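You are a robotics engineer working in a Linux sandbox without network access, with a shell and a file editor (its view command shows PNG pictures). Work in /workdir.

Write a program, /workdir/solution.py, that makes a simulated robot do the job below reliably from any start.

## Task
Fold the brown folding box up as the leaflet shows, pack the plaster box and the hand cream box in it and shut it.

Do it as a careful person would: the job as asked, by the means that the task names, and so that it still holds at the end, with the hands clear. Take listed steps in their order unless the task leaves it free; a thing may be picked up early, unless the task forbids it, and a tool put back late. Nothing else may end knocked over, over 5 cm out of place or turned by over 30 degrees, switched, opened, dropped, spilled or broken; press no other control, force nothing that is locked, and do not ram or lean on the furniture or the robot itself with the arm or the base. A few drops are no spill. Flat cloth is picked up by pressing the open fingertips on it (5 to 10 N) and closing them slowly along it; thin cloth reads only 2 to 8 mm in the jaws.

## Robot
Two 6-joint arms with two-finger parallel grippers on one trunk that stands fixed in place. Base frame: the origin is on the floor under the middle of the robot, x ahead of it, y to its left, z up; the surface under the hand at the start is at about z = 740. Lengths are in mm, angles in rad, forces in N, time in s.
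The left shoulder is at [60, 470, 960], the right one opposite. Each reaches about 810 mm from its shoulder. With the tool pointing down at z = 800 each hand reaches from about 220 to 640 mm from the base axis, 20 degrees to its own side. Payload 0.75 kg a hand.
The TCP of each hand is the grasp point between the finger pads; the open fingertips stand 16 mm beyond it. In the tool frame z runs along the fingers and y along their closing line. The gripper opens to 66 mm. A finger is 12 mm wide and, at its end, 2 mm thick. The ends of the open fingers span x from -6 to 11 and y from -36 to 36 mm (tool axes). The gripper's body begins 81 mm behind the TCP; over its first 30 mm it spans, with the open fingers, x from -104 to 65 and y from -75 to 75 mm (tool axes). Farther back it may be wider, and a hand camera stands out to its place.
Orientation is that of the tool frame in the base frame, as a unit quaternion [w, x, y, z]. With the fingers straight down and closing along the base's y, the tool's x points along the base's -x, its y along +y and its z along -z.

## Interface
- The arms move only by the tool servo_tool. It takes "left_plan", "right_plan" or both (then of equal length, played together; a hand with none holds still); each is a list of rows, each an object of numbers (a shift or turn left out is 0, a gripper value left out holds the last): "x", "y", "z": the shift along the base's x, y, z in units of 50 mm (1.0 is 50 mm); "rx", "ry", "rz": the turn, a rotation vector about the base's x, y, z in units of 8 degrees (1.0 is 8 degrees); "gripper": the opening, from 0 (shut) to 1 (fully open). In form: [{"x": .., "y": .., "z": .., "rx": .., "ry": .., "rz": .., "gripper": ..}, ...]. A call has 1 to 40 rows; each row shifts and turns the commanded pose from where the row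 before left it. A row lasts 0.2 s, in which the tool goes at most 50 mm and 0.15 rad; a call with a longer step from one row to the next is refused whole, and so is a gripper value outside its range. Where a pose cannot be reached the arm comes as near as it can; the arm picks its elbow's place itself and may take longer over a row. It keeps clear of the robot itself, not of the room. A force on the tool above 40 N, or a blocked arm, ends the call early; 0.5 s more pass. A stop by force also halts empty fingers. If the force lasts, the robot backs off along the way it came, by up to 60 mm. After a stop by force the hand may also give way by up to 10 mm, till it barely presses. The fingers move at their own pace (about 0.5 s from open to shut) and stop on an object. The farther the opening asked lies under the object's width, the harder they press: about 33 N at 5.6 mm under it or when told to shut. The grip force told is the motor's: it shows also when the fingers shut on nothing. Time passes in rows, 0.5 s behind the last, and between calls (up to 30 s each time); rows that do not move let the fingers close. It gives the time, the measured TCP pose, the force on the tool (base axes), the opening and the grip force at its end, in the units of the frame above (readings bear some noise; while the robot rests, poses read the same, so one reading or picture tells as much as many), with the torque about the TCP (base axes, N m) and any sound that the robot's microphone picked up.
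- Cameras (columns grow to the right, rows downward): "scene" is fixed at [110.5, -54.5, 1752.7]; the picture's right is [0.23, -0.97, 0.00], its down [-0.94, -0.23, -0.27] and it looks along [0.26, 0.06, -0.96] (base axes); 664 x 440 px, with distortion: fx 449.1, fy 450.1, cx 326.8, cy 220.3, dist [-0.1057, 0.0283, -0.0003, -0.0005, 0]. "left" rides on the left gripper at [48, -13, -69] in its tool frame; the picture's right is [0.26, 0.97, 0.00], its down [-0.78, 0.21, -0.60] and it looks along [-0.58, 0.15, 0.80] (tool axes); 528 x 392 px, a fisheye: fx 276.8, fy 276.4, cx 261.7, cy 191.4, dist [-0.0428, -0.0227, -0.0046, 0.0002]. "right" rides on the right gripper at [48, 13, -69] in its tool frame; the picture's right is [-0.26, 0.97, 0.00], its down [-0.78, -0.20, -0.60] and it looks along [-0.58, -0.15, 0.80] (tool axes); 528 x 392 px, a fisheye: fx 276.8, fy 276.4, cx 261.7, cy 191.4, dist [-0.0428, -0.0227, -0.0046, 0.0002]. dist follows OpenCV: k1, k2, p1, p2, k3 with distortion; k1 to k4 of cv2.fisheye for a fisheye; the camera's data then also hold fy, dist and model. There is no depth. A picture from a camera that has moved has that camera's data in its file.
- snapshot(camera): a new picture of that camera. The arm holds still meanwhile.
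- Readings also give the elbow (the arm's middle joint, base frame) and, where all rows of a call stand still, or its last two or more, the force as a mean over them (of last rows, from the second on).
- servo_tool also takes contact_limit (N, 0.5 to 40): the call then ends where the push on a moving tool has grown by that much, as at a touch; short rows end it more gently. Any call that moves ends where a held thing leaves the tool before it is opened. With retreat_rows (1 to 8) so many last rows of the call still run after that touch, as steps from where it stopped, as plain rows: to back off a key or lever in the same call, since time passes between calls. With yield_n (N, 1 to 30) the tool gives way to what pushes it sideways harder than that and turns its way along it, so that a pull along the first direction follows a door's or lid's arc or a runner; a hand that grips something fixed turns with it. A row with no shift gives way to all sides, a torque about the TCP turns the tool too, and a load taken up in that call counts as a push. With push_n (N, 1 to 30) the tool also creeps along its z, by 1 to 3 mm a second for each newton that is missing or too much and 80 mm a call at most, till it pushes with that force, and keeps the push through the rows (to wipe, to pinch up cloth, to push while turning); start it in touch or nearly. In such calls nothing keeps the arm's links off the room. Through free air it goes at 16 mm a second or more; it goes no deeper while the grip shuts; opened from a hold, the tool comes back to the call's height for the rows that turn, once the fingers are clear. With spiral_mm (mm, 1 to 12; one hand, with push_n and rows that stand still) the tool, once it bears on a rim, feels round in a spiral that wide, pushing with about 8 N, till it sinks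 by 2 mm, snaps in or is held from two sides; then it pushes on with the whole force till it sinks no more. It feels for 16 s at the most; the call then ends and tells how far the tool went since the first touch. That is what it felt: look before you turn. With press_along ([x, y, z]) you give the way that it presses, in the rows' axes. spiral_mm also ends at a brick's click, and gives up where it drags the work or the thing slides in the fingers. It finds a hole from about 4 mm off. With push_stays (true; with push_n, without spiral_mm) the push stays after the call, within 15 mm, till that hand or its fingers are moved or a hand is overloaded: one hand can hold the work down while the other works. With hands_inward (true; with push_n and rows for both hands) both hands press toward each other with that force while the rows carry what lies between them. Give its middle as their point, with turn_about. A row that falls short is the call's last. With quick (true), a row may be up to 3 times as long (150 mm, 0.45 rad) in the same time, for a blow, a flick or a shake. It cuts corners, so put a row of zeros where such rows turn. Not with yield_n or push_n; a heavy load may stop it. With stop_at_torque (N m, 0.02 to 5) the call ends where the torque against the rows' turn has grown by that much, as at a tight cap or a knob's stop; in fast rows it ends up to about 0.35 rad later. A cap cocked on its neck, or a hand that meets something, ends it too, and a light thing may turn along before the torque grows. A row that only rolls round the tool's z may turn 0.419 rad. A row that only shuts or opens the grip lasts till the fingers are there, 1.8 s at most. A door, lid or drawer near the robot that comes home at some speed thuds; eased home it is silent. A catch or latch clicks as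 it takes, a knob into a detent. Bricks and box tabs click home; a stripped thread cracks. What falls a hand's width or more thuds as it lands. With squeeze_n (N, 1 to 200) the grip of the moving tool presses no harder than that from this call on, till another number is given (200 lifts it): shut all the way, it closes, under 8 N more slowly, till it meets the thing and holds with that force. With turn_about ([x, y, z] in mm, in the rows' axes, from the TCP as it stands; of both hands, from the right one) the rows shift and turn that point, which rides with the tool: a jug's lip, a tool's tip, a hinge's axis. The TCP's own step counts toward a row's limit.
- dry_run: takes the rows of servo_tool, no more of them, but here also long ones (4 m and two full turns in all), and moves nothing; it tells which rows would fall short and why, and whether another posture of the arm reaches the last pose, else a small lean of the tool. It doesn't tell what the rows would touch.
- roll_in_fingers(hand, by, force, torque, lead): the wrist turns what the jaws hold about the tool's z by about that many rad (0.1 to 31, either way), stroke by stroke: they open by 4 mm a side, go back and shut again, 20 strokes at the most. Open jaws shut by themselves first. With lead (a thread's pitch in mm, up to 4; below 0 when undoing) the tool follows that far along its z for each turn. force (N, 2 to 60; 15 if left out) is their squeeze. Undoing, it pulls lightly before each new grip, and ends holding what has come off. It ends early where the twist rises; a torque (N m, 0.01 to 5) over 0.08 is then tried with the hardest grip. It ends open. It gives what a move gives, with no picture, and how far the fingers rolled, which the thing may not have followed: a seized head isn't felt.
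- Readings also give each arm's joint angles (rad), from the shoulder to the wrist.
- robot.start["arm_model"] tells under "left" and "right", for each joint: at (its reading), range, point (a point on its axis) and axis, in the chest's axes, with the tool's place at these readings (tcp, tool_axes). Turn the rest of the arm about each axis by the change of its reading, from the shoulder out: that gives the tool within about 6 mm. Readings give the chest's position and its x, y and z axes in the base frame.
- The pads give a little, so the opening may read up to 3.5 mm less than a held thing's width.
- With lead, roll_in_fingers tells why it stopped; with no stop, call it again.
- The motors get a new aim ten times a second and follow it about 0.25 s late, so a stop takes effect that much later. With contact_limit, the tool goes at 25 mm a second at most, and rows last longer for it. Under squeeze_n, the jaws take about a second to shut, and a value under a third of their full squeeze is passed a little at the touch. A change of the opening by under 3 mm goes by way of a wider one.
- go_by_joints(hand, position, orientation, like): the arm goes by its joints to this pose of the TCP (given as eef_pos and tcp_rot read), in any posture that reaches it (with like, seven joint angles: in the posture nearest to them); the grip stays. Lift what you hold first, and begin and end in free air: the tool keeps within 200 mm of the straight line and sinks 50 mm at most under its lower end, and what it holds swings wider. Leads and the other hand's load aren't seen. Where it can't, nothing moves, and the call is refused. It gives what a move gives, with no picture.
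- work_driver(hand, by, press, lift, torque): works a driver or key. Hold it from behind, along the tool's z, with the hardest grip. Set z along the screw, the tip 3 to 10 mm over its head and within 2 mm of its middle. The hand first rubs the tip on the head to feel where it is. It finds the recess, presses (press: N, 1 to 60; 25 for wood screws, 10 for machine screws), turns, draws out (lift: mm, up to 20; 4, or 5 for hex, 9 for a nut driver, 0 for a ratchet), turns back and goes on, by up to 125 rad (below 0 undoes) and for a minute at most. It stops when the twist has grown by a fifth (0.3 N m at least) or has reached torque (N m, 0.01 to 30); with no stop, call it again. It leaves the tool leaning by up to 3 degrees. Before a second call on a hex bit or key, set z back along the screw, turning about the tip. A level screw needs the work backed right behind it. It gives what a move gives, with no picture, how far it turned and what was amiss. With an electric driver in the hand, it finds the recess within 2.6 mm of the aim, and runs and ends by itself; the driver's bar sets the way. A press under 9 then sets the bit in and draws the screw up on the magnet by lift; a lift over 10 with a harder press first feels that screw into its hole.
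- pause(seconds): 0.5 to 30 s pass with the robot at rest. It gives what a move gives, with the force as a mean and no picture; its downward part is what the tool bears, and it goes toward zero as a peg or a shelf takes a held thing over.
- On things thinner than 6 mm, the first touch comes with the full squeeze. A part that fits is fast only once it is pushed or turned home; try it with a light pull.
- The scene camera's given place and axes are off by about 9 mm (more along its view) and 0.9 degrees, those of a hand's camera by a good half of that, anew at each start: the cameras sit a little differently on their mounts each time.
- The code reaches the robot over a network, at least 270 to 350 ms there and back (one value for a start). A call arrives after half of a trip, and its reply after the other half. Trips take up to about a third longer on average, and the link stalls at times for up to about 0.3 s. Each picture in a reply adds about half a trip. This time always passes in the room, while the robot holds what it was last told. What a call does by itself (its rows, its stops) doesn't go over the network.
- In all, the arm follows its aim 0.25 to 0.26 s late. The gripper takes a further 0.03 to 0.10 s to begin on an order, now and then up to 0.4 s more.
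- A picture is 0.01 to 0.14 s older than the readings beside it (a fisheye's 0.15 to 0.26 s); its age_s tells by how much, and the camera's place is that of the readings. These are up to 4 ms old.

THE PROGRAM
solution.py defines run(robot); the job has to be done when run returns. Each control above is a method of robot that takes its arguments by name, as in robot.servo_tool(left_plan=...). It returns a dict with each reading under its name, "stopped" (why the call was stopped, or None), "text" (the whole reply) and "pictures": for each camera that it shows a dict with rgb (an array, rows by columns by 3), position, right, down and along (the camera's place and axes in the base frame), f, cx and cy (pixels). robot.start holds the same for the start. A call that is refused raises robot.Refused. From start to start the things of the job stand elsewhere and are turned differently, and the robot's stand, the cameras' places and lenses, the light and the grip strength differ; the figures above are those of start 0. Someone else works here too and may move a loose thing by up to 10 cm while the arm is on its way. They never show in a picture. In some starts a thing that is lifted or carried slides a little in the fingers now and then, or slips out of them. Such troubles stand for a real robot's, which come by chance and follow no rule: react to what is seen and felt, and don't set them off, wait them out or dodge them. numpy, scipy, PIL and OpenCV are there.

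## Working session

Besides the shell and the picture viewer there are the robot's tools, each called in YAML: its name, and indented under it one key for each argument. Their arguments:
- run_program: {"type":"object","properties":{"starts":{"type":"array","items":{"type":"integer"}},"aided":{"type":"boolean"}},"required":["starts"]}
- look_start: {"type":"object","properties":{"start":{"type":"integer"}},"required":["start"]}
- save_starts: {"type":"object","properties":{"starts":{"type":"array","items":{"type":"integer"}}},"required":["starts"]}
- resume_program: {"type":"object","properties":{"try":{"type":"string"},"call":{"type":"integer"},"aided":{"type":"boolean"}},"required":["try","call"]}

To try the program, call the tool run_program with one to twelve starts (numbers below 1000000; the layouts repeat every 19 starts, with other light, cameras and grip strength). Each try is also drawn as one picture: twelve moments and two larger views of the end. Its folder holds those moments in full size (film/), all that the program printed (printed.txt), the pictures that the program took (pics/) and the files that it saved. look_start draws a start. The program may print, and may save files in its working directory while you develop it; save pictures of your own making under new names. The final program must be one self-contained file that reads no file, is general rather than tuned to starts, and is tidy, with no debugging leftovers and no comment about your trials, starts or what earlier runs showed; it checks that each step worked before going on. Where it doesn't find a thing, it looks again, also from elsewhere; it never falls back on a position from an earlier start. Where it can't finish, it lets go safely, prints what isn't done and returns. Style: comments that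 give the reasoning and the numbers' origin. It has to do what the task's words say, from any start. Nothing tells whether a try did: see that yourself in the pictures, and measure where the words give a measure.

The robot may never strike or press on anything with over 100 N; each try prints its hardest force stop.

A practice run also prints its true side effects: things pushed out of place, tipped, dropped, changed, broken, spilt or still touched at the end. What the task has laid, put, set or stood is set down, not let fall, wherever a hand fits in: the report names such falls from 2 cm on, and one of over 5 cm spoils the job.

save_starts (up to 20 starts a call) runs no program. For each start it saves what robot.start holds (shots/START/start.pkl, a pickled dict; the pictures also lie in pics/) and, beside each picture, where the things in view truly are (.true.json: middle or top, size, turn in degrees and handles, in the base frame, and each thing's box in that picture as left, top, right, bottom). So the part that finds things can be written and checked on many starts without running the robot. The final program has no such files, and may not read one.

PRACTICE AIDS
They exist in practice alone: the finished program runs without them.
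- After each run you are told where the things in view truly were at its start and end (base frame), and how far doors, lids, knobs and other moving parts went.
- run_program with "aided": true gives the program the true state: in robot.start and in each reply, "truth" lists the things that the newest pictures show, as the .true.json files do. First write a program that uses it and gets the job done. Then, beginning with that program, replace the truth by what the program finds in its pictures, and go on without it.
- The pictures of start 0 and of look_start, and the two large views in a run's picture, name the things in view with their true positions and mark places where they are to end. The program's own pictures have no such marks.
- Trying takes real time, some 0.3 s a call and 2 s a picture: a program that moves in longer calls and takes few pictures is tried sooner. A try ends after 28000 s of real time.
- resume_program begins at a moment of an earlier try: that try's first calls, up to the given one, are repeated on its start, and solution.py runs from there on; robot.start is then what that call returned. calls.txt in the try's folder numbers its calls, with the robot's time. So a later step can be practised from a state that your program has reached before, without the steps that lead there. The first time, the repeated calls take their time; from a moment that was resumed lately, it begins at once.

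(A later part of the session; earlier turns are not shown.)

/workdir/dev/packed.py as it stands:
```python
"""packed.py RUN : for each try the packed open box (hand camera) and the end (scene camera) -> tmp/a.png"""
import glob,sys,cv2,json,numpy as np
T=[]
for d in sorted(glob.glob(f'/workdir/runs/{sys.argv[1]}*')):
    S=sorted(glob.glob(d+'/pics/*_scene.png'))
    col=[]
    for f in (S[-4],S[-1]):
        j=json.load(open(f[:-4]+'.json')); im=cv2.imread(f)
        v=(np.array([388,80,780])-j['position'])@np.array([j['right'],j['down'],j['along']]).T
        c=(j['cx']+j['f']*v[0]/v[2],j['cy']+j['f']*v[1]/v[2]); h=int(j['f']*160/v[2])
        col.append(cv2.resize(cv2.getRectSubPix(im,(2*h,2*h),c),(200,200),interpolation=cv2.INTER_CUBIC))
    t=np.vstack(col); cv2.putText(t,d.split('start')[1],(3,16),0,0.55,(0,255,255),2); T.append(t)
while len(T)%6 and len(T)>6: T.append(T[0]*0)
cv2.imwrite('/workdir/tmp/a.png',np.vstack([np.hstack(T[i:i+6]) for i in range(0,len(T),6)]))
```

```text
truly, at the start (base frame, mm): brown folding box middle [423.0, -5.0, 741.0], turned -16.0 degrees; plaster box middle [566.0, -283.0, 751.0], turned -97.0 degrees; brown folding box inside top [424.0, -4.0, 743.0], turned -16.0 degrees; hand cream box middle [392.0, -302.0, 753.0], turned 133.0 degrees; brown folding box left side middle [314.0, 26.0, 741.0], turned to -0.0 degrees (shut 90.0, open 0.0); brown folding box left front ear middle [286.0, -73.0, 741.0], turned to -0.0 degrees (shut 90.0, open 0.0); brown folding box front wall middle [395.0, -105.0, 741.0], turned to -0.0 degrees (shut 90.0, open 0.0); brown folding box left back ear middle [343.0, 124.0, 741.0], turned to 0.0 degrees (shut 90.0, open 0.0); brown folding box back wall middle [452.0, 94.0, 741.0], turned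 to -0.0 degrees (shut 90.0, open 0.0); brown folding box wall top middle [387.0, -133.0, 741.0], turned to -0.0 degrees (shut 90.0, open 0.0); yellow-taped parcel middle [338.0, -435.0, 761.0], turned -93.0 degrees; brown folding box inner wall middle [379.0, -162.0, 741.0], turned to -0.0 degrees (shut 90.0, open 0.0); brown folding box right side middle [532.0, -36.0, 741.0], turned to -0.0 degrees (shut 90.0, open 0.0); orange-taped parcel middle [338.0, -528.0, 766.0], turned -87.0 degrees; brown folding box right front ear middle [504.0, -135.0, 741.0], turned to -0.0 degrees (shut 90.0, open 0.0); brown folding box right back ear middle [560.0, 62.0, 741.0], turned to 0.0 degrees (shut 90.0, open 0.0)
truly, at the end (base frame, mm): brown folding box middle [385.0, 73.0, 741.0], turned 0.0 degrees; brown folding box inside top [385.0, 75.0, 743.0], turned 0.0 degrees; yellow-taped parcel middle [338.0, -435.0, 761.0], turned -93.0 degrees; orange-taped parcel middle [338.0, -528.0, 766.0], turned -87.0 degrees; purple-taped parcel middle [338.0, -621.0, 763.0], turned -91.0 degrees; green face cloth middle [458.0, 533.0, 758.0], its own corners [[379.0, 535.0, 745.0], [461.0, 465.0, 743.0], [606.0, 580.0, 743.0], [356.0, 582.0, 743.0]], 39% lying open; red-taped parcel middle [338.0, -714.0, 765.0], turned -88.0 degrees; route basket middle [515.0, -620.0, 787.0], turned -90.0 degrees; brown folding box back wall middle [385.0, 151.0, 768.0], turned to 87.7 degrees (shut 90.0, open 0.0); brown folding box lid middle [385.0, 80.0, 792.0], turned to 94.1 degrees (shut 90.0, open 0.0); brown folding box left lid wing middle [304.0, 77.0, 772.0], turned to 92.9 degrees (shut 90.0, open 0.0); brown folding box left side middle [299.0, 73.0, 768.0], turned to 90.1 degrees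 (shut 90.0, open 0.0); green-taped parcel middle [338.0, -807.0, 768.0], turned -89.0 degrees
truly, parts that move: brown folding box left side turns from 90 (shut) to 0 (open) degrees: -0 at the start, -0 to 160.6 on the way, 90.1 at the end; brown folding box left front ear turns from 90 (shut) to 0 (open) degrees: -0 at the start, -77.4 to 149.4 on the way, 89.6 at the end; brown folding box front wall turns from 90 (shut) to 0 (open) degrees: -0 at the start, -0.1 to 90.5 on the way, 89.5 at the end; brown folding box left back ear turns from 90 (shut) to 0 (open) degrees: 0 at the start, -70.9 to 150.3 on the way, 89.5 at the end; brown folding box back wall turns from 90 (shut) to 0 (open) degrees: -0 at the start, -1.8 to 90.5 on the way, 87.7 at the end; brown folding box wall top turns from 90 (shut) to 0 (open) degrees: -0 at the start, -0.8 to 97.5 on the way, 89.3 at the end; brown folding box inner wall turns from 90 (shut) to 0 (open) degrees: -0 at the start, -3 to 109.3 on the way, 89.9 at the end; brown folding box right side turns from 90 (shut) to 0 (open) degrees: -0 at the start, -0 to 160.5 on the way, 89.6 at the end
The box is folded, packed and shut.

start 407: the program ran to its end; ended at 1035 s after 425 calls; force stops 0; side effects: none; picture: runs/096_start407/film.png
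truly, at the start (base frame, mm): brown folding box middle [420.0, 134.0, 741.0], turned -33.0 degrees; plaster box middle [509.0, -188.0, 751.0], turned -29.0 degrees; brown folding box inside top [421.0, 135.0, 743.0], turned -33.0 degrees; hand cream box middle [346.0, -104.0, 753.0], turned 2.0 degrees; brown folding box left front ear middle [270.0, 108.0, 741.0], turned to -0.0 degrees (shut 90.0, open 0.0); brown folding box front wall middle [364.0, 47.0, 741.0], turned to -0.0 degrees (shut 90.0, open 0.0); brown folding box wall top middle [348.0, 22.0, 741.0], turned to -0.0 degrees (shut 90.0, open 0.0); brown folding box inner wall middle [332.0, -3.0, 741.0], turned to -0.0 degrees (shut 90.0, open 0.0); brown folding box left side middle [325.0, 195.0, 741.0], turned to -0.0 degrees (shut 90.0, open 0.0); yellow-taped parcel middle [338.0, -335.0, 761.0], turned -93.0 degrees; brown folding box right front ear middle [460.0, -13.0, 741.0], turned to -0.0 degrees (shut 90.0, open 0.0); brown folding box left back ear middle [380.0, 281.0, 741.0], turned to 0.0 degrees (shut 90.0, open 0.0); brown folding box back wall middle [476.0, 221.0, 741.0], turned to -0.0 degrees (shut 90.0, open 0.0); brown folding box right side middle [515.0, 73.0, 741.0], turned to -0.0 degrees (shut 90.0, open 0.0); orange-taped parcel middle [338.0, -428.0, 766.0], turned -87.0 degrees; brown folding box right back ear middle [570.0, 160.0, 741.0], turned to 0.0 degrees (shut 90.0, open 0.0)
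truly, at the end (base frame, mm): brown folding box middle [384.0, 75.0, 741.0], turned -1.0 degrees; brown folding box inside top [384.0, 77.0, 743.0], turned -1.0 degrees; orange-taped parcel middle [338.0, -428.0, 766.0], turned -87.0 degrees; purple-taped parcel middle [338.0, -521.0, 763.0], turned -91.0 degrees; yellow-taped parcel middle [338.0, -335.0, 761.0], turned -93.0 degrees; red-taped parcel middle [338.0, -614.0, 765.0], turned -88.0 degrees; route basket middle [515.0, -520.0, 787.0], turned -90.0 degrees; green face cloth middle [458.0, 633.0, 758.0], its own corners [[379.0, 635.0, 745.0], [461.0, 565.0, 743.0], [606.0, 680.0, 743.0], [356.0, 682.0, 743.0]], 39% lying open; green-taped parcel middle [338.0, -707.0, 768.0], turned -89.0 degrees; brown folding box back wall middle [385.0, 153.0, 768.0], turned to 87.7 degrees (shut 90.0, open 0.0); brown folding box lid middle [384.0, 82.0, 792.0], turned to 93.9 degrees (shut 90.0, open 0.0); brown folding box left lid wing middle [303.0, 81.0, 772.0], turned to 92.3 degrees (shut 90.0, open 0.0); brown folding box left side middle [297.0, 76.0, 768.0], turned to 90.0 degrees (shut 90.0, open 0.0)
truly, parts that move: brown folding box left front ear turns from 90 (shut) to 0 (open) degrees: -0 at the start, -77.6 to 149.6 on the way, 89.6 at the end; brown folding box front wall turns from 90 (shut) to 0 (open) degrees: -0 at the start, -0 to 90.5 on the way, 89.5 at the end; brown folding box wall top turns from 90 (shut) to 0 (open) degrees: -0 at the start, -0.3 to 97.6 on the way, 84.7 at the end; brown folding box inner wall turns from 90 (shut) to 0 (open) degrees: -0 at the start, -2.4 to 108.8 on the way, 94.5 at the end; brown folding box left side turns from 90 (shut) to 0 (open) degrees: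 -0 at the start, -0 to 160.7 on the way, 90 at the end; brown folding box right front ear turns from 90 (shut) to 0 (open) degrees: -0 at the start, -75.2 to 149.6 on the way, 89.6 at the end; brown folding box left back ear turns from 90 (shut) to 0 (open) degrees: 0 at the start, -71 to 150.2 on the way, 89.5 at the end; brown folding box back wall turns from 90 (shut) to 0 (open) degrees: -0 at the start, -1.7 to 90.5 on the way, 87.7 at the end
The box is folded, packed and shut.

start 408: the program ran to its end; ended at 1025 s after 413 calls; force stops 2, the hardest at 40 N; side effects: none; picture: runs/096_start408/film.png
truly, at the start (base frame, mm): brown folding box middle [422.0, 66.0, 741.0], turned 4.0 degrees; plaster box middle [495.0, -320.0, 751.0], turned -171.0 degrees; brown folding box inside top [422.0, 68.0, 743.0], turned 4.0 degrees; hand cream box middle [576.0, -211.0, 753.0], turned 147.0 degrees; brown folding box left back ear middle [302.0, 161.0, 741.0], turned to 0.0 degrees (shut 90.0, open 0.0); brown folding box left side middle [309.0, 59.0, 741.0], turned to -0.0 degrees (shut 90.0, open 0.0); brown folding box back wall middle [415.0, 169.0, 741.0], turned to -0.0 degrees (shut 90.0, open 0.0); brown folding box left lid wing middle [307.0, 263.0, 741.0], turned to 0.0 degrees (shut 90.0, open 0.0); brown folding box lid middle [409.0, 267.0, 741.0], turned to 0.0 degrees (shut 90.0, open 0.0); brown folding box inner wall middle [432.0, -96.0, 741.0], turned to -0.0 degrees (shut 90.0, open 0.0); brown folding box left front ear middle [316.0, -44.0, 741.0], turned to -0.0 degrees (shut 90.0, open 0.0); yellow-taped parcel middle [388.0, -435.0, 761.0], turned -93.0 degrees; brown folding box front wall middle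 [428.0, -37.0, 741.0], turned to -0.0 degrees (shut 90.0, open 0.0); brown folding box wall top middle [430.0, -67.0, 741.0], turned to -0.0 degrees (shut 90.0, open 0.0); brown folding box right back ear middle [528.0, 175.0, 741.0], turned to 0.0 degrees (shut 90.0, open 0.0); brown folding box right side middle [535.0, 73.0, 741.0], turned to -0.0 degrees (shut 90.0, open 0.0)
truly, at the end (base frame, mm): brown folding box middle [390.0, 69.0, 741.0], turned 4.0 degrees; brown folding box inside top [390.0, 71.0, 743.0], turned 4.0 degrees; yellow-taped parcel middle [388.0, -435.0, 761.0], turned -93.0 degrees; orange-taped parcel middle [388.0, -528.0, 766.0], turned -87.0 degrees; purple-taped parcel middle [388.0, -621.0, 763.0], turned -91.0 degrees; green face cloth middle [508.0, 533.0, 758.0], its own corners [[429.0, 535.0, 745.0], [511.0, 465.0, 743.0], [656.0, 580.0, 743.0], [406.0, 582.0, 743.0]], 39% lying open; red-taped parcel middle [388.0, -714.0, 765.0], turned -88.0 degrees; brown folding box back wall middle [385.0, 147.0, 768.0], turned to 87.8 degrees (shut 90.0, open 0.0); route basket middle [565.0, -620.0, 787.0], turned -90.0 degrees; brown folding box lid middle [390.0, 76.0, 791.0], turned to 94.7 degrees (shut 90.0, open 0.0); brown folding box left lid wing middle [309.0, 68.0, 771.0], turned to 92.7 degrees (shut 90.0, open 0.0); brown folding box left side middle [304.0, 63.0, 768.0], turned to 90.2 degrees (shut 90.0, open 0.0); green-taped parcel middle [388.0, -807.0, 768.0], turned -89.0 degrees
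truly, parts that move: brown folding box left back ear turns from 90 (shut) to 0 (open) degrees: 0 at the start, -71.3 to 149.4 on the way, 89.5 at the end; brown folding box left side turns from 90 (shut) to 0 (open) degrees: -0 at the start, -0.1 to 160.7 on the way, 90.2 at the end; brown folding box back wall turns from 90 (shut) to 0 (open) degrees: -0 at the start, -1.7 to 90.5 on the way, 87.8 at the end; brown folding box left lid wing turns from 90 (shut) to 0 (open) degrees: 0 at the start, -0.1 to 156.2 on the way, 92.7 at the end; brown folding box lid turns from 90 (shut) to 0 (open) degrees: 0 at the start, -0.5 to 94.7 on the way, 94.7 at the end; brown folding box inner wall turns from 90 (shut) to 0 (open) degrees: -0 at the start, -0 to 107.8 on the way, 84.4 at the end; brown folding box left front ear turns from 90 (shut) to 0 (open) degrees: -0 at the start, -77.5 to 153 on the way, 89.6 at the end; brown folding box front wall turns from 90 (shut) to 0 (open) degrees: -0 at the start, -0 to 90.7 on the way, 89.5 at the end
Trying to raise the near side: stopped in row 5 (right hand): the force on the tool passed its limit at 40 N (the readings are from after the stop); the commanded pose is now the measured one.
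Trying to raise the near side: stopped in row 4 (right hand): the force on the tool passed its limit at 40 N (the readings are from after the stop); the commanded pose is now the measured one.
The box is folded, packed and shut.

start 409: the program ran to its end; ended at 1050 s after 436 calls; force stops 0; side effects: none; picture: runs/096_start409/film.png
truly, at the start (base frame, mm): brown folding box middle [427.0, 254.0, 741.0], turned -21.0 degrees; plaster box middle [455.0, -29.0, 751.0], turned 104.0 degrees; brown folding box inside top [427.0, 255.0, 743.0], turned -21.0 degrees; hand cream box middle [352.0, -82.0, 753.0], turned 105.0 degrees; brown folding box back wall middle [463.0, 350.0, 741.0], turned to -0.0 degrees (shut 90.0, open 0.0); brown folding box left side middle [321.0, 294.0, 741.0], turned to -0.0 degrees (shut 90.0, open 0.0); brown folding box right side middle [532.0, 213.0, 741.0], turned to -0.0 degrees (shut 90.0, open 0.0); brown folding box left back ear middle [357.0, 390.0, 741.0], turned to 0.0 degrees (shut 90.0, open 0.0); brown folding box right back ear middle [569.0, 309.0, 741.0], turned to 0.0 degrees (shut 90.0, open 0.0); brown folding box front wall middle [390.0, 157.0, 741.0], turned to -0.0 degrees (shut 90.0, open 0.0); brown folding box lid middle [498.0, 442.0, 741.0], turned to 0.0 degrees (shut 90.0, open 0.0); brown folding box wall top middle [379.0, 129.0, 741.0], turned to -0.0 degrees (shut 90.0, open 0.0); brown folding box left front ear middle [285.0, 198.0, 741.0], turned to -0.0 degrees (shut 90.0, open 0.0); brown folding box right front ear middle [496.0, 117.0, 741.0], turned to -0.0 degrees (shut 90.0, open 0.0); brown folding box left lid wing middle [404.0, 481.0, 741.0], turned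 to 0.0 degrees (shut 90.0, open 0.0); brown folding box right lid wing middle [595.0, 408.0, 741.0], turned to 0.0 degrees (shut 90.0, open 0.0)
truly, at the end (base frame, mm): brown folding box middle [389.0, 79.0, 741.0], turned 3.0 degrees; brown folding box inside top [389.0, 81.0, 743.0], turned 3.0 degrees; purple-taped parcel middle [338.0, -421.0, 763.0], turned -91.0 degrees; red-taped parcel middle [338.0, -514.0, 765.0], turned -88.0 degrees; orange-taped parcel middle [338.0, -328.0, 766.0], turned -87.0 degrees; green-taped parcel middle [338.0, -607.0, 768.0], turned -89.0 degrees; yellow-taped parcel middle [338.0, -235.0, 761.0], turned -93.0 degrees; route basket middle [517.0, -426.0, 787.0], turned -90.0 degrees; brown folding box back wall middle [386.0, 156.0, 768.0], turned to 87.7 degrees (shut 90.0, open 0.0); green face cloth middle [458.0, 733.0, 758.0], its own corners [[379.0, 735.0, 745.0], [461.0, 665.0, 743.0], [606.0, 780.0, 743.0], [356.0, 782.0, 743.0]], 39% lying open; brown folding box lid middle [389.0, 86.0, 792.0], turned to 94.2 degrees (shut 90.0, open 0.0); brown folding box left lid wing middle [308.0, 80.0, 772.0], turned to 92.4 degrees (shut 90.0, open 0.0); brown folding box left side middle [303.0, 75.0, 768.0], turned to 90.2 degrees (shut 90.0, open 0.0)
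truly, parts that move: brown folding box back wall turns from 90 (shut) to 0 (open) degrees: -0 at the start, -1.8 to 90.5 on the way, 87.7 at the end; brown folding box left side turns from 90 (shut) to 0 (open) degrees: -0 at the start, -0 to 160 on the way, 90.2 at the end; brown folding box right side turns from 90 (shut) to 0 (open) degrees: -0 at the start, -0 to 159.9 on the way, 90.1 at the end; brown folding box left back ear turns from 90 (shut) to 0 (open) degrees: 0 at the start, -68.4 to 149.1 on the way, 89.5 at the end; brown folding box right back ear turns from 90 (shut) to 0 (open) degrees: 0 at the start, -70.5 to 152.3 on the way, 89.5 at the end; brown folding box front wall turns from 90 (shut) to 0 (open) degrees: -0 at the start, -0 to 90.5 on the way, 89.5 at the end; brown folding box lid turns from 90 (shut) to 0 (open) degrees: 0 at the start, -0.6 to 94.3 on the way, 94.2 at the end; brown folding box wall top turns from 90 (shut) to 0 (open) degrees: -0 at the start, -0.1 to 97.6 on the way, 93.3 at the end
The box is folded, packed and shut.

start 410: the program ran to its end; ended at 1046 s after 441 calls; force stops 1, the hardest at 40 N; side effects: none; picture: runs/096_start410/film.png
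truly, at the start (base frame, mm): brown folding box middle [403.0, 170.0, 741.0], turned 10.0 degrees; plaster box middle [489.0, -129.0, 751.0], turned 141.0 degrees; brown folding box inside top [403.0, 171.0, 743.0], turned 10.0 degrees; hand cream box middle [372.0, -137.0, 753.0], turned -65.0 degrees; brown folding box left side middle [291.0, 150.0, 741.0], turned to -0.0 degrees (shut 90.0, open 0.0); brown folding box left front ear middle [309.0, 49.0, 741.0], turned to -0.0 degrees (shut 90.0, open 0.0); brown folding box left back ear middle [274.0, 251.0, 741.0], turned to 0.0 degrees (shut 90.0, open 0.0); brown folding box front wall middle [421.0, 68.0, 741.0], turned to -0.0 degrees (shut 90.0, open 0.0); brown folding box back wall middle [385.0, 271.0, 741.0], turned to -0.0 degrees (shut 90.0, open 0.0); brown folding box inner wall middle [431.0, 9.0, 741.0], turned to -0.0 degrees (shut 90.0, open 0.0); brown folding box wall top middle [426.0, 38.0, 741.0], turned to -0.0 degrees (shut 90.0, open 0.0); yellow-taped parcel middle [338.0, -335.0, 761.0], turned -93.0 degrees; brown folding box right side middle [514.0, 189.0, 741.0], turned to -0.0 degrees (shut 90.0, open 0.0); brown folding box left lid wing middle [267.0, 353.0, 741.0], turned to 0.0 degrees (shut 90.0, open 0.0); brown folding box right front ear middle [532.0, 88.0, 741.0], turned to -0.0 degrees (shut 90.0, open 0.0); brown folding box lid middle [368.0, 368.0, 741.0], turned to 0.0 degrees (shut 90.0, open 0.0)
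truly, at the end (base frame, mm): brown folding box middle [380.0, 61.0, 741.0], turned 3.0 degrees; brown folding box inside top [380.0, 63.0, 743.0], turned 3.0 degrees; orange-taped parcel middle [338.0, -428.0, 766.0], turned -87.0 degrees; purple-taped parcel middle [338.0, -521.0, 763.0], turned -91.0 degrees; yellow-taped parcel middle [338.0, -335.0, 761.0], turned -93.0 degrees; red-taped parcel middle [338.0, -614.0, 765.0], turned -88.0 degrees; route basket middle [515.0, -520.0, 787.0], turned -90.0 degrees; green face cloth middle [458.0, 633.0, 758.0], its own corners [[379.0, 636.0, 745.0], [461.0, 565.0, 743.0], [606.0, 680.0, 743.0], [356.0, 682.0, 743.0]], 39% lying open; green-taped parcel middle [338.0, -707.0, 768.0], turned -89.0 degrees; brown folding box back wall middle [376.0, 139.0, 768.0], turned to 87.8 degrees (shut 90.0, open 0.0); brown folding box lid middle [379.0, 68.0, 792.0], turned to 94.6 degrees (shut 90.0, open 0.0); brown folding box left lid wing middle [298.0, 62.0, 771.0], turned to 91.9 degrees (shut 90.0, open 0.0)
truly, parts that move: brown folding box left side turns from 90 (shut) to 0 (open) degrees: -0 at the start, -0 to 160.4 on the way, 90.1 at the end; brown folding box left front ear turns from 90 (shut) to 0 (open) degrees: -0 at the start, -76.7 to 151.5 on the way, 89.6 at the end; brown folding box left back ear turns from 90 (shut) to 0 (open) degrees: 0 at the start, -70.1 to 150.7 on the way, 89.5 at the end; brown folding box front wall turns from 90 (shut) to 0 (open) degrees: -0 at the start, -0 to 90.5 on the way, 89.5 at the end; brown folding box back wall turns from 90 (shut) to 0 (open) degrees: -0 at the start, -1.7 to 90.5 on the way, 87.8 at the end; brown folding box inner wall turns from 90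 (shut) to 0 (open) degrees: -0 at the start, -1.3 to 108.8 on the way, 84.4 at the end; brown folding box wall top turns from 90 (shut) to 0 (open) degrees: -0 at the start, -0.1 to 97.7 on the way, 94.8 at the end; brown folding box right side turns from 90 (shut) to 0 (open) degrees: -0 at the start, -0 to 160.4 on the way, 90.2 at the end
Trying to raise the near side: stopped in row 3 (right hand): the force on the tool passed its limit at 40 N (the readings are from after the stop); the commanded pose is now the measured one.
The box is folded, packed and shut.

start 411: the program ran to its end; ended at 1016 s after 420 calls; force stops 0; side effects: none; picture: runs/096_start411/film.png
truly, at the start (base frame, mm): brown folding box middle [425.0, 147.0, 741.0], turned 23.0 degrees; plaster box middle [501.0, -161.0, 751.0], turned 13.0 degrees; brown folding box inside top [424.0, 148.0, 743.0], turned 23.0 degrees; hand cream box middle [357.0, -140.0, 753.0], turned 13.0 degrees; brown folding box back wall middle [384.0, 242.0, 741.0], turned to -0.0 degrees (shut 90.0, open 0.0); brown folding box left back ear middle [281.0, 196.0, 741.0], turned to 0.0 degrees (shut 90.0, open 0.0); brown folding box left side middle [321.0, 102.0, 741.0], turned to -0.0 degrees (shut 90.0, open 0.0); brown folding box left front ear middle [362.0, 8.0, 741.0], turned to -0.0 degrees (shut 90.0, open 0.0); brown folding box lid middle [346.0, 332.0, 741.0], turned to 0.0 degrees (shut 90.0, open 0.0); brown folding box right back ear middle [488.0, 286.0, 741.0], turned to 0.0 degrees (shut 90.0, open 0.0); brown folding box right side middle [529.0, 191.0, 741.0], turned to -0.0 degrees (shut 90.0, open 0.0); brown folding box left lid wing middle [250.0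, 294.0, 741.0], turned to 0.0 degrees (shut 90.0, open 0.0); yellow-taped parcel middle [338.0, -335.0, 761.0], turned -93.0 degrees; brown folding box front wall middle [466.0, 52.0, 741.0], turned to -0.0 degrees (shut 90.0, open 0.0); brown folding box right lid wing middle [438.0, 375.0, 741.0], turned to 0.0 degrees (shut 90.0, open 0.0); brown folding box inner wall middle [489.0, -3.0, 741.0], turned to -0.0 degrees (shut 90.0, open 0.0)
truly, at the end (base frame, mm): brown folding box middle [389.0, 76.0, 741.0], turned 4.0 degrees; brown folding box inside top [389.0, 77.0, 743.0], turned 4.0 degrees; orange-taped parcel middle [338.0, -428.0, 766.0], turned -87.0 degrees; purple-taped parcel middle [338.0, -521.0, 763.0], turned -91.0 degrees; yellow-taped parcel middle [338.0, -335.0, 761.0], turned -93.0 degrees; red-taped parcel middle [338.0, -614.0, 765.0], turned -88.0 degrees; route basket middle [515.0, -520.0, 787.0], turned -90.0 degrees; green face cloth middle [458.0, 633.0, 758.0], its own corners [[379.0, 635.0, 745.0], [461.0, 565.0, 743.0], [606.0, 680.0, 743.0], [356.0, 682.0, 743.0]], 39% lying open; green-taped parcel middle [338.0, -707.0, 768.0], turned -89.0 degrees; brown folding box back wall middle [384.0, 153.0, 768.0], turned to 87.7 degrees (shut 90.0, open 0.0); brown folding box lid middle [388.0, 83.0, 792.0], turned to 94.1 degrees (shut 90.0, open 0.0); brown folding box left lid wing middle [308.0, 75.0, 772.0], turned to 92.2 degrees (shut 90.0, open 0.0); brown folding box left side middle [303.0, 70.0, 768.0], turned to 90.9 degrees (shut 90.0, open 0.0)
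truly, parts that move: brown folding box back wall turns from 90 (shut) to 0 (open) degrees: -0 at the start, -1.6 to 90.5 on the way, 87.7 at the end; brown folding box left back ear turns from 90 (shut) to 0 (open) degrees: 0 at the start, -69.8 to 149.3 on the way, 89.5 at the end; brown folding box left side turns from 90 (shut) to 0 (open) degrees: -0 at the start, -0 to 160.2 on the way, 90.9 at the end; brown folding box left front ear turns from 90 (shut) to 0 (open) degrees: -0 at the start, -76.1 to 150 on the way, 89.6 at the end; brown folding box lid turns from 90 (shut) to 0 (open) degrees: 0 at the start, -0.5 to 94.1 on the way, 94.1 at the end; brown folding box right back ear turns from 90 (shut) to 0 (open) degrees: 0 at the start, -73.1 to 151.2 on the way, 89.5 at the end; brown folding box right side turns from 90 (shut) to 0 (open) degrees: -0 at the start, -0 to 160.5 on the way, 90.1 at the end; brown folding box left lid wing turns from 90 (shut) to 0 (open) degrees: 0 at the start, -0.1 to 155.4 on the way, 92.2 at the end
The box is folded, packed and shut.
```

```bash
cd /workdir; diff tmp/sol_092.py tmp/sol_096.py | head -300
```

```text
169,175c169,184
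<         q = self.inverse(point.place - point.axes @ TIP, point.axes) - self.offsets
<         aim = q + self.give(q, point.force)
<         # Under 0.35 rad the elbow is so nearly straight that the arm cannot be steered.
<         if min(q[2], aim[2]) < 0.35 or np.any(aim - self.play(q) < JOINT_LOW + 0.01) \
<                 or np.any(aim + self.play(q) > JOINT_HIGH - 0.01):
<             raise OutOfReach(f"the {self.name} hand cannot reach {point.place.round()}")
<         return q
---
>         return self.inverse(point.place - point.axes @ TIP, point.axes) - self.offsets
> 
>     def reaches(self, point):
>         q = self.joints_for(point)
>         aim, margin = q + self.give(q, point.force), self.play(q) + 0.01
>         # Under 0.4 rad the elbow is so nearly straight that the arm cannot be steered.
>         return (min(q[2], aim[2]) > 0.4 and np.all(aim > JOINT_LOW + margin)
>                 and np.all(aim < JOINT_HIGH - margin))
> 
>     def eased(self, point):
>         """The point itself or, at the edge of the reach, the same with the hand turned a little."""
>         for angle, axis in itertools.product(np.linspace(0, 0.2, 6), np.r_[np.eye(3), -np.eye(3)]):
>             near = point._replace(axes=point.axes @ turn(angle * axis))
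>             if self.reaches(near):
>                 return near
>         raise OutOfReach(f"the {self.name} hand cannot reach {point.place.round()}")
181c190
<             point = Point(*(old if new is None else new for old, new in zip(last, point)))
---
>             point = self.eased(Point(*(old if new is None else new for old, new in zip(last, point))))
220,224c229
<         def solve(point):
<             q = self.inverse(point.place - point.axes @ TIP, point.axes) - self.offsets
<             return q, self.give(q, point.force)
< 
<         before, bent_before = self.read_joints(), solve(self.goal)[1]
---
>         before, bent_before = self.read_joints(), self.give(self.joints_for(self.goal), self.goal.force)
228,229c233,234
<             q, bent = solve(point)
<             play = self.play(q)
---
>             q = self.joints_for(point)
>             bent, play = self.give(q, point.force), self.play(q)
788c793
<         pose = [(state, "x", 10), (state, "y", 10), (state, "yaw", 4)]
---
>         unknowns = [(state, "yaw", 4)] + [(state, key, 10) for key in ("x", "y", *expected)]
794c799
<             fit(self.box, views, pose, 20)
---
>             fit(self.box, views, unknowns, 20)
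797c802
<                 state[name] = max(np.arange(-70, 150, 7.0), key=lambda a: sum(
---
>                 state[name] = max(np.arange(state[name] % 7 - 70, 150, 7), key=lambda a: sum(
799,800c804
<             confirmed, in_view, _ = fit(self.box, views,
<                                         pose + [(state, name, 10) for name in expected], 12)
---
>             confirmed, in_view, _ = fit(self.box, views, unknowns, 12)
806c810
<     def require(self, name, low, high):
---
>     def require(self, name, low, high=180):
814a819,820
> # From this angle of the lid on, its flap and wings reach into the box and hold it.
> TUCKED = 72
918c924,925
<             self.hold(self.right, -20 * k, 5, 20)
---
>             # Together with the bracing, this hold stays just under the robot's stop at 40 N.
>             self.hold(self.right, -20 * k, 5, 20 if k > 0 else 17.5)
1178,1180c1185,1193
<     def on_panel(self, name, place, slant, hand, opening, changes):
<         """A Point with a panel between the jaws, coming from the flap's end."""
<         axes, shift = self.box.but(changes).frames()[name]
---
>     def on_panel(self, name, angle, bent, place, slant, hand, opening):
>         """A Point with a panel between the jaws, coming from the flap's end.
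> 
>         Early in the panel's turn, the back wall and the lid are brought to the angles `bent`.
>         """
>         state = self.box.state
>         changes = {key: np.interp(angle - state[name], [0, 55], [state[key], value])
>                    for key, value in zip(("back wall", "lid"), bent)}
>         axes, shift = self.box.but(changes | {name: angle}).frames()[name]
1186c1199
<         name, state = SIDE_NAME[k] + " wing", self.box.state
---
>         name = SIDE_NAME[k] + " wing"
1189,1190d1201
<             # In line with the back wall the lid would snap through, so it is kept well bent.
<             changes = {name: angle, "lid": np.interp(angle - state[name], [0, 50], [state["lid"], 41])}
1193c1204,1205
<             return self.on_panel(name, (118 * k, 233 + out), -k * slant, k, opening, changes)
---
>             # In line with the back wall the lid would snap through, so it is kept well bent.
>             return self.on_panel(name, angle, (45.5, 41), (118 * k, 233 + out), -k * slant, k, opening)
1195c1207
<         self.twist(name, grip, np.r_[np.linspace(state[name], 158, 16), 163], 110, 50)
---
>         self.twist(name, grip, np.r_[np.linspace(self.box.state[name], 158, 16), 163], 110, 50)
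1202,1203d1213
<         state = self.box.state
< 
1205,1211c1215,1219
<             changes = {key: np.interp(angle - state["flap"], [0, 60], [state[key], bent])
<                        for key, bent in (("back wall", 42), ("lid", 18))} | {"flap": angle}
<             return self.on_panel("flap", (0, 288 + out), max(angle, 0) / 4, 1, opening, changes)
< 
<         self.twist("flap", grip, np.linspace(state["flap"], 100, 14), 65, JAW)
<         self.survey(expected={"back wall": 34, "lid": 21, "flap": 56})
<         self.require("flap", 0, 130)
---
>             return self.on_panel("flap", angle, (42, 18), (0, 288 + out), max(angle, 0) / 4, 1, opening)
> 
>         self.twist("flap", grip, np.linspace(self.box.state["flap"], 100, 14), 65, JAW)
>         self.survey(expected={"back wall": 38, "lid": 24, "flap": 56})
>         self.require("flap", 0)
1232c1240
<         self.require("lid", 55, 72)
---
>         self.require("lid", 55, TUCKED)
1243c1251
<         self.require("lid", 72, 99)
---
>         self.require("lid", TUCKED)
1249c1257
<         if self.box.state["lid"] < 72:
---
>         if self.box.state["lid"] < TUCKED:
1258c1266
<         self.require("lid", 84, 99)
---
>         self.require("lid", 84)
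1260c1268
<         self.require("flap", 40, 180)
---
>         self.require("flap", 40)
1346,1348c1354
<             try:
<                 q = np.array([self.right.joints_for(point) for point in points])
<             except OutOfReach:
---
>             if not all(map(self.right.reaches, points)):
1349a1356
>             q = np.array([self.right.joints_for(point) for point in points])
1448,1449c1455,1457
<         for good in 2 * self.goods:
<             if free[cells(good.rim()[0])].all():
---
>         # On a crowded table a corner may have to stay in that room, so the second round asks less.
>         for share, good in itertools.product((1, 0.9), self.goods):
>             if free[cells(good.rim()[0])].mean() >= share:
1477,1478c1485,1486
<         self.stand_by(self.right)
<         self.survey(("right", "scene"))
---
>         self.stand_by(*self.arms)
>         self.survey()
1486c1494
<         self.survey(("right", "scene"))
---
>         self.survey()
1552c1560
<                 if not first:
---
>                 if not first and self.box.state["lid"] < TUCKED:
```

```bash
cd /workdir; ls runs/096_start408; grep -n -B6 -A2 "limit at 40" runs/096_start408/calls.txt | cut -c1-260 | head -40; python3 dev/packed.py 096
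```

```text
calls.txt
film
film.png
pics
printed.txt
solution.py
```

```bash
cd /workdir; for d in runs/084_start*; do grep -E "pry:[0-9]+ L\(-10|hold:[0-9]+ R\(2" $d/log.txt | head -4 | cut -c1-140; done; echo; for d in runs/095_start10[0-5]; do grep -E "pry:[0-9]+ L\(-10|hold:[0-9]+ R\([12]" $d/log.txt | head -3 | cut -c1-140; done; sed -n 1,5p runs/096_start408/calls.txt | cut -c1-200
```

```text
108 hold:69 R(22,3,4) e(2,0,3) F(6,11,24) w66 
112 pry:98 L(-107,31,4) e(0,0,0) F(-20,3,0) w66 R(21,2,4) e(1,-1,3) F(14,4,22) w66 
115 pry:103 L(-103,32,40) e(1,1,-1) F(2,-3,-2) w66 R(21,1,4) e(1,-1,2) F(-2,-1,21) w66 NS=25
118 hold:67 R(21,-29,15) e(1,-1,1) F(4,5,-2) w66 
99 hold:69 R(21,4,2) e(1,1,1) F(3,7,22) w66 
103 pry:98 L(-106,31,4) e(1,0,1) F(-21,4,4) w66 g5 R(20,4,2) e(0,1,1) F(18,10,26) w65 
106 pry:103 L(-104,29,40) e(0,-2,-1) F(2,-3,-1) w65 R(21,2,2) e(0,-1,1) F(-5,-3,20) w66 NS=22
109 hold:67 R(22,-26,17) e(2,2,3) F(4,5,-1) w66 box(387,80,1,0)
87 hold:69 R(21,3,5) e(1,1,4) F(6,7,28) w65 
91 pry:98 L(-106,32,3) e(0,1,0) F(-21,5,5) w66 g5 R(21,3,5) e(1,1,3) F(18,10,26) w64 
94 pry:103 L(-105,30,41) e(-1,-1,0) F(2,-4,-2) w65 R(21,2,5) e(1,0,4) F(1,3,22) w65 NS=27
98 hold:69 R(21,-25,5) e(1,3,4) F(5,5,23) w65 
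86 hold:67 R(20,4,13) e(0,2,0) F(-3,-5,0) w66 
87 hold:69 R(23,3,4) e(3,1,3) F(5,9,24) w66 
91 pry:98 L(-107,32,4) e(0,1,1) F(-19,6,2) w66 g6 R(22,3,4) e(2,-1,3) F(16,7,27) w65 box(391,70,4,0)
94 pry:103 L(-104,30,42) e(0,-1,0) F(1,-3,-1) w65 R(22,2,4) e(2,-1,3) F(-3,0,23) w66 NS=24
80 hold:67 R(20,3,13) e(0,1,-1) F(-4,-4,2) w64 
81 hold:69 R(20,4,4) e(0,2,2) F(5,7,25) w64 
85 pry:98 L(-105,32,3) e(1,1,0) F(-19,5,0) w66 g5 R(19,3,4) e(-1,1,2) F(14,8,26) w64 
88 pry:103 L(-103,30,40) e(1,-1,-1) F(3,-3,-1) w64 R(20,1,4) e(0,-1,2) F(-4,-2,20) w66 NS=27
116 hold:67 R(20,3,14) e(0,1,1) F(0,-3,2) w66 
117 hold:69 R(21,2,4) e(1,0,2) F(1,3,26) w66 
121 pry:98 L(-105,31,3) e(1,0,0) F(-20,5,-1) w66 R(21,2,4) e(1,0,2) F(18,7,29) w66 
124 pry:103 L(-103,30,41) e(1,-1,0) F(2,-2,-1) w66 R(21,1,4) e(1,0,2) F(-2,-1,23) w66 NS=26
102 hold:69 R(21,4,4) e(1,1,3) F(2,5,27) w64 
106 pry:98 L(-105,32,3) e(2,1,0) F(-18,5,1) w66 R(21,3,4) e(1,1,3) F(18,10,28) w64 
109 pry:103 L(-104,30,41) e(0,-1,0) F(2,-4,-2) w66 R(21,2,5) e(1,0,3) F(-3,0,25) w64 NS=32
112 hold:67 R(20,-29,15) e(0,-1,1) F(5,5,-2) w64 
108 hold:69 R(21,3,4) e(1,0,2) F(2,3,29) w66 
112 pry:98 L(-106,29,4) e(0,-2,1) F(-20,2,2) w66 g5 R(21,1,4) e(1,0,2) F(17,9,28) w66 
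115 pry:103 L(-103,30,41) e(0,-1,0) F(2,-4,-1) w64 R(21,1,4) e(2,0,2) F(-4,-3,26) w66 NS=26
118 hold:67 R(20,-28,13) e(0,0,0) F(4,6,-1) w66 
96 hold:69 R(21,3,5) e(1,1,3) F(0,3,20) w64 
100 pry:98 L(-106,29,4) e(1,-2,1) F(-19,1,3) w66 R(21,3,4) e(1,1,3) F(15,6,24) w64 
103 pry:103 L(-103,31,40) e(1,0,-1) F(2,-3,-2) w66 R(21,2,4) e(1,0,3) F(1,3,23) w64 NS=27
106 hold:67 R(21,-29,14) e(1,-1,1) F(3,4,-1) w64 

95 hold:69 R(19,2,13) e(-1,-1,0) F(-3,-4,2) w66 
96 hold:71 R(21,3,5) e(1,1,3) F(3,5,24) w65 
100 pry:100 L(-106,32,3) e(1,1,0) F(-19,3,1) w66 g5 R(20,3,5) e(1,1,3) F(18,11,27) w65 
92 hold:69 R(18,2,13) e(-2,-1,-1) F(-3,-3,1) w66 
93 hold:71 R(21,4,5) e(1,1,3) F(2,5,26) w66 
97 pry:100 L(-105,32,3) e(2,1,0) F(-18,4,0) w66 R(20,2,5) e(1,1,3) F(13,5,26) w65 
80 hold:69 R(20,2,12) e(0,0,-1) F(-4,-4,2) w66 
81 hold:71 R(22,3,3) e(2,1,1) F(5,8,24) w66 
85 pry:100 L(-106,32,3) e(0,1,0) F(-20,6,1) w66 g6 R(21,2,3) e(1,0,1) F(16,8,25) w66 
101 hold:69 R(18,3,15) e(-2,1,1) F(-4,-3,1) w64 
102 hold:71 R(21,3,3) e(1,1,2) F(1,3,22) w64 
106 pry:100 L(-107,31,3) e(-1,0,0) F(-21,1,4) w66 R(21,2,3) e(1,0,2) F(17,10,27) w64 
86 hold:69 R(20,5,16) e(0,2,2) F(-1,-3,1) w66 
87 hold:71 R(22,4,6) e(2,2,4) F(6,9,25) w66 
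91 pry:100 L(-105,33,1) e(1,2,-2) F(-20,5,0) w66 R(22,3,6) e(2,1,4) F(19,9,26) w66 
116 hold:69 R(20,4,16) e(0,1,2) F(-2,-3,1) w64 
117 hold:71 R(21,2,2) e(1,-1,1) F(4,7,26) w64 
121 pry:100 L(-106,32,3) e(0,1,0) F(-22,6,3) w66 R(20,1,2) e(0,-1,1) F(14,6,23) w64 box(391,84,1,0)
1 1.2 s pause
2 4.1 s servo_tool
3 4.5 s snapshot
4 5.7 s snapshot
5 8.9 s servo_tool
```

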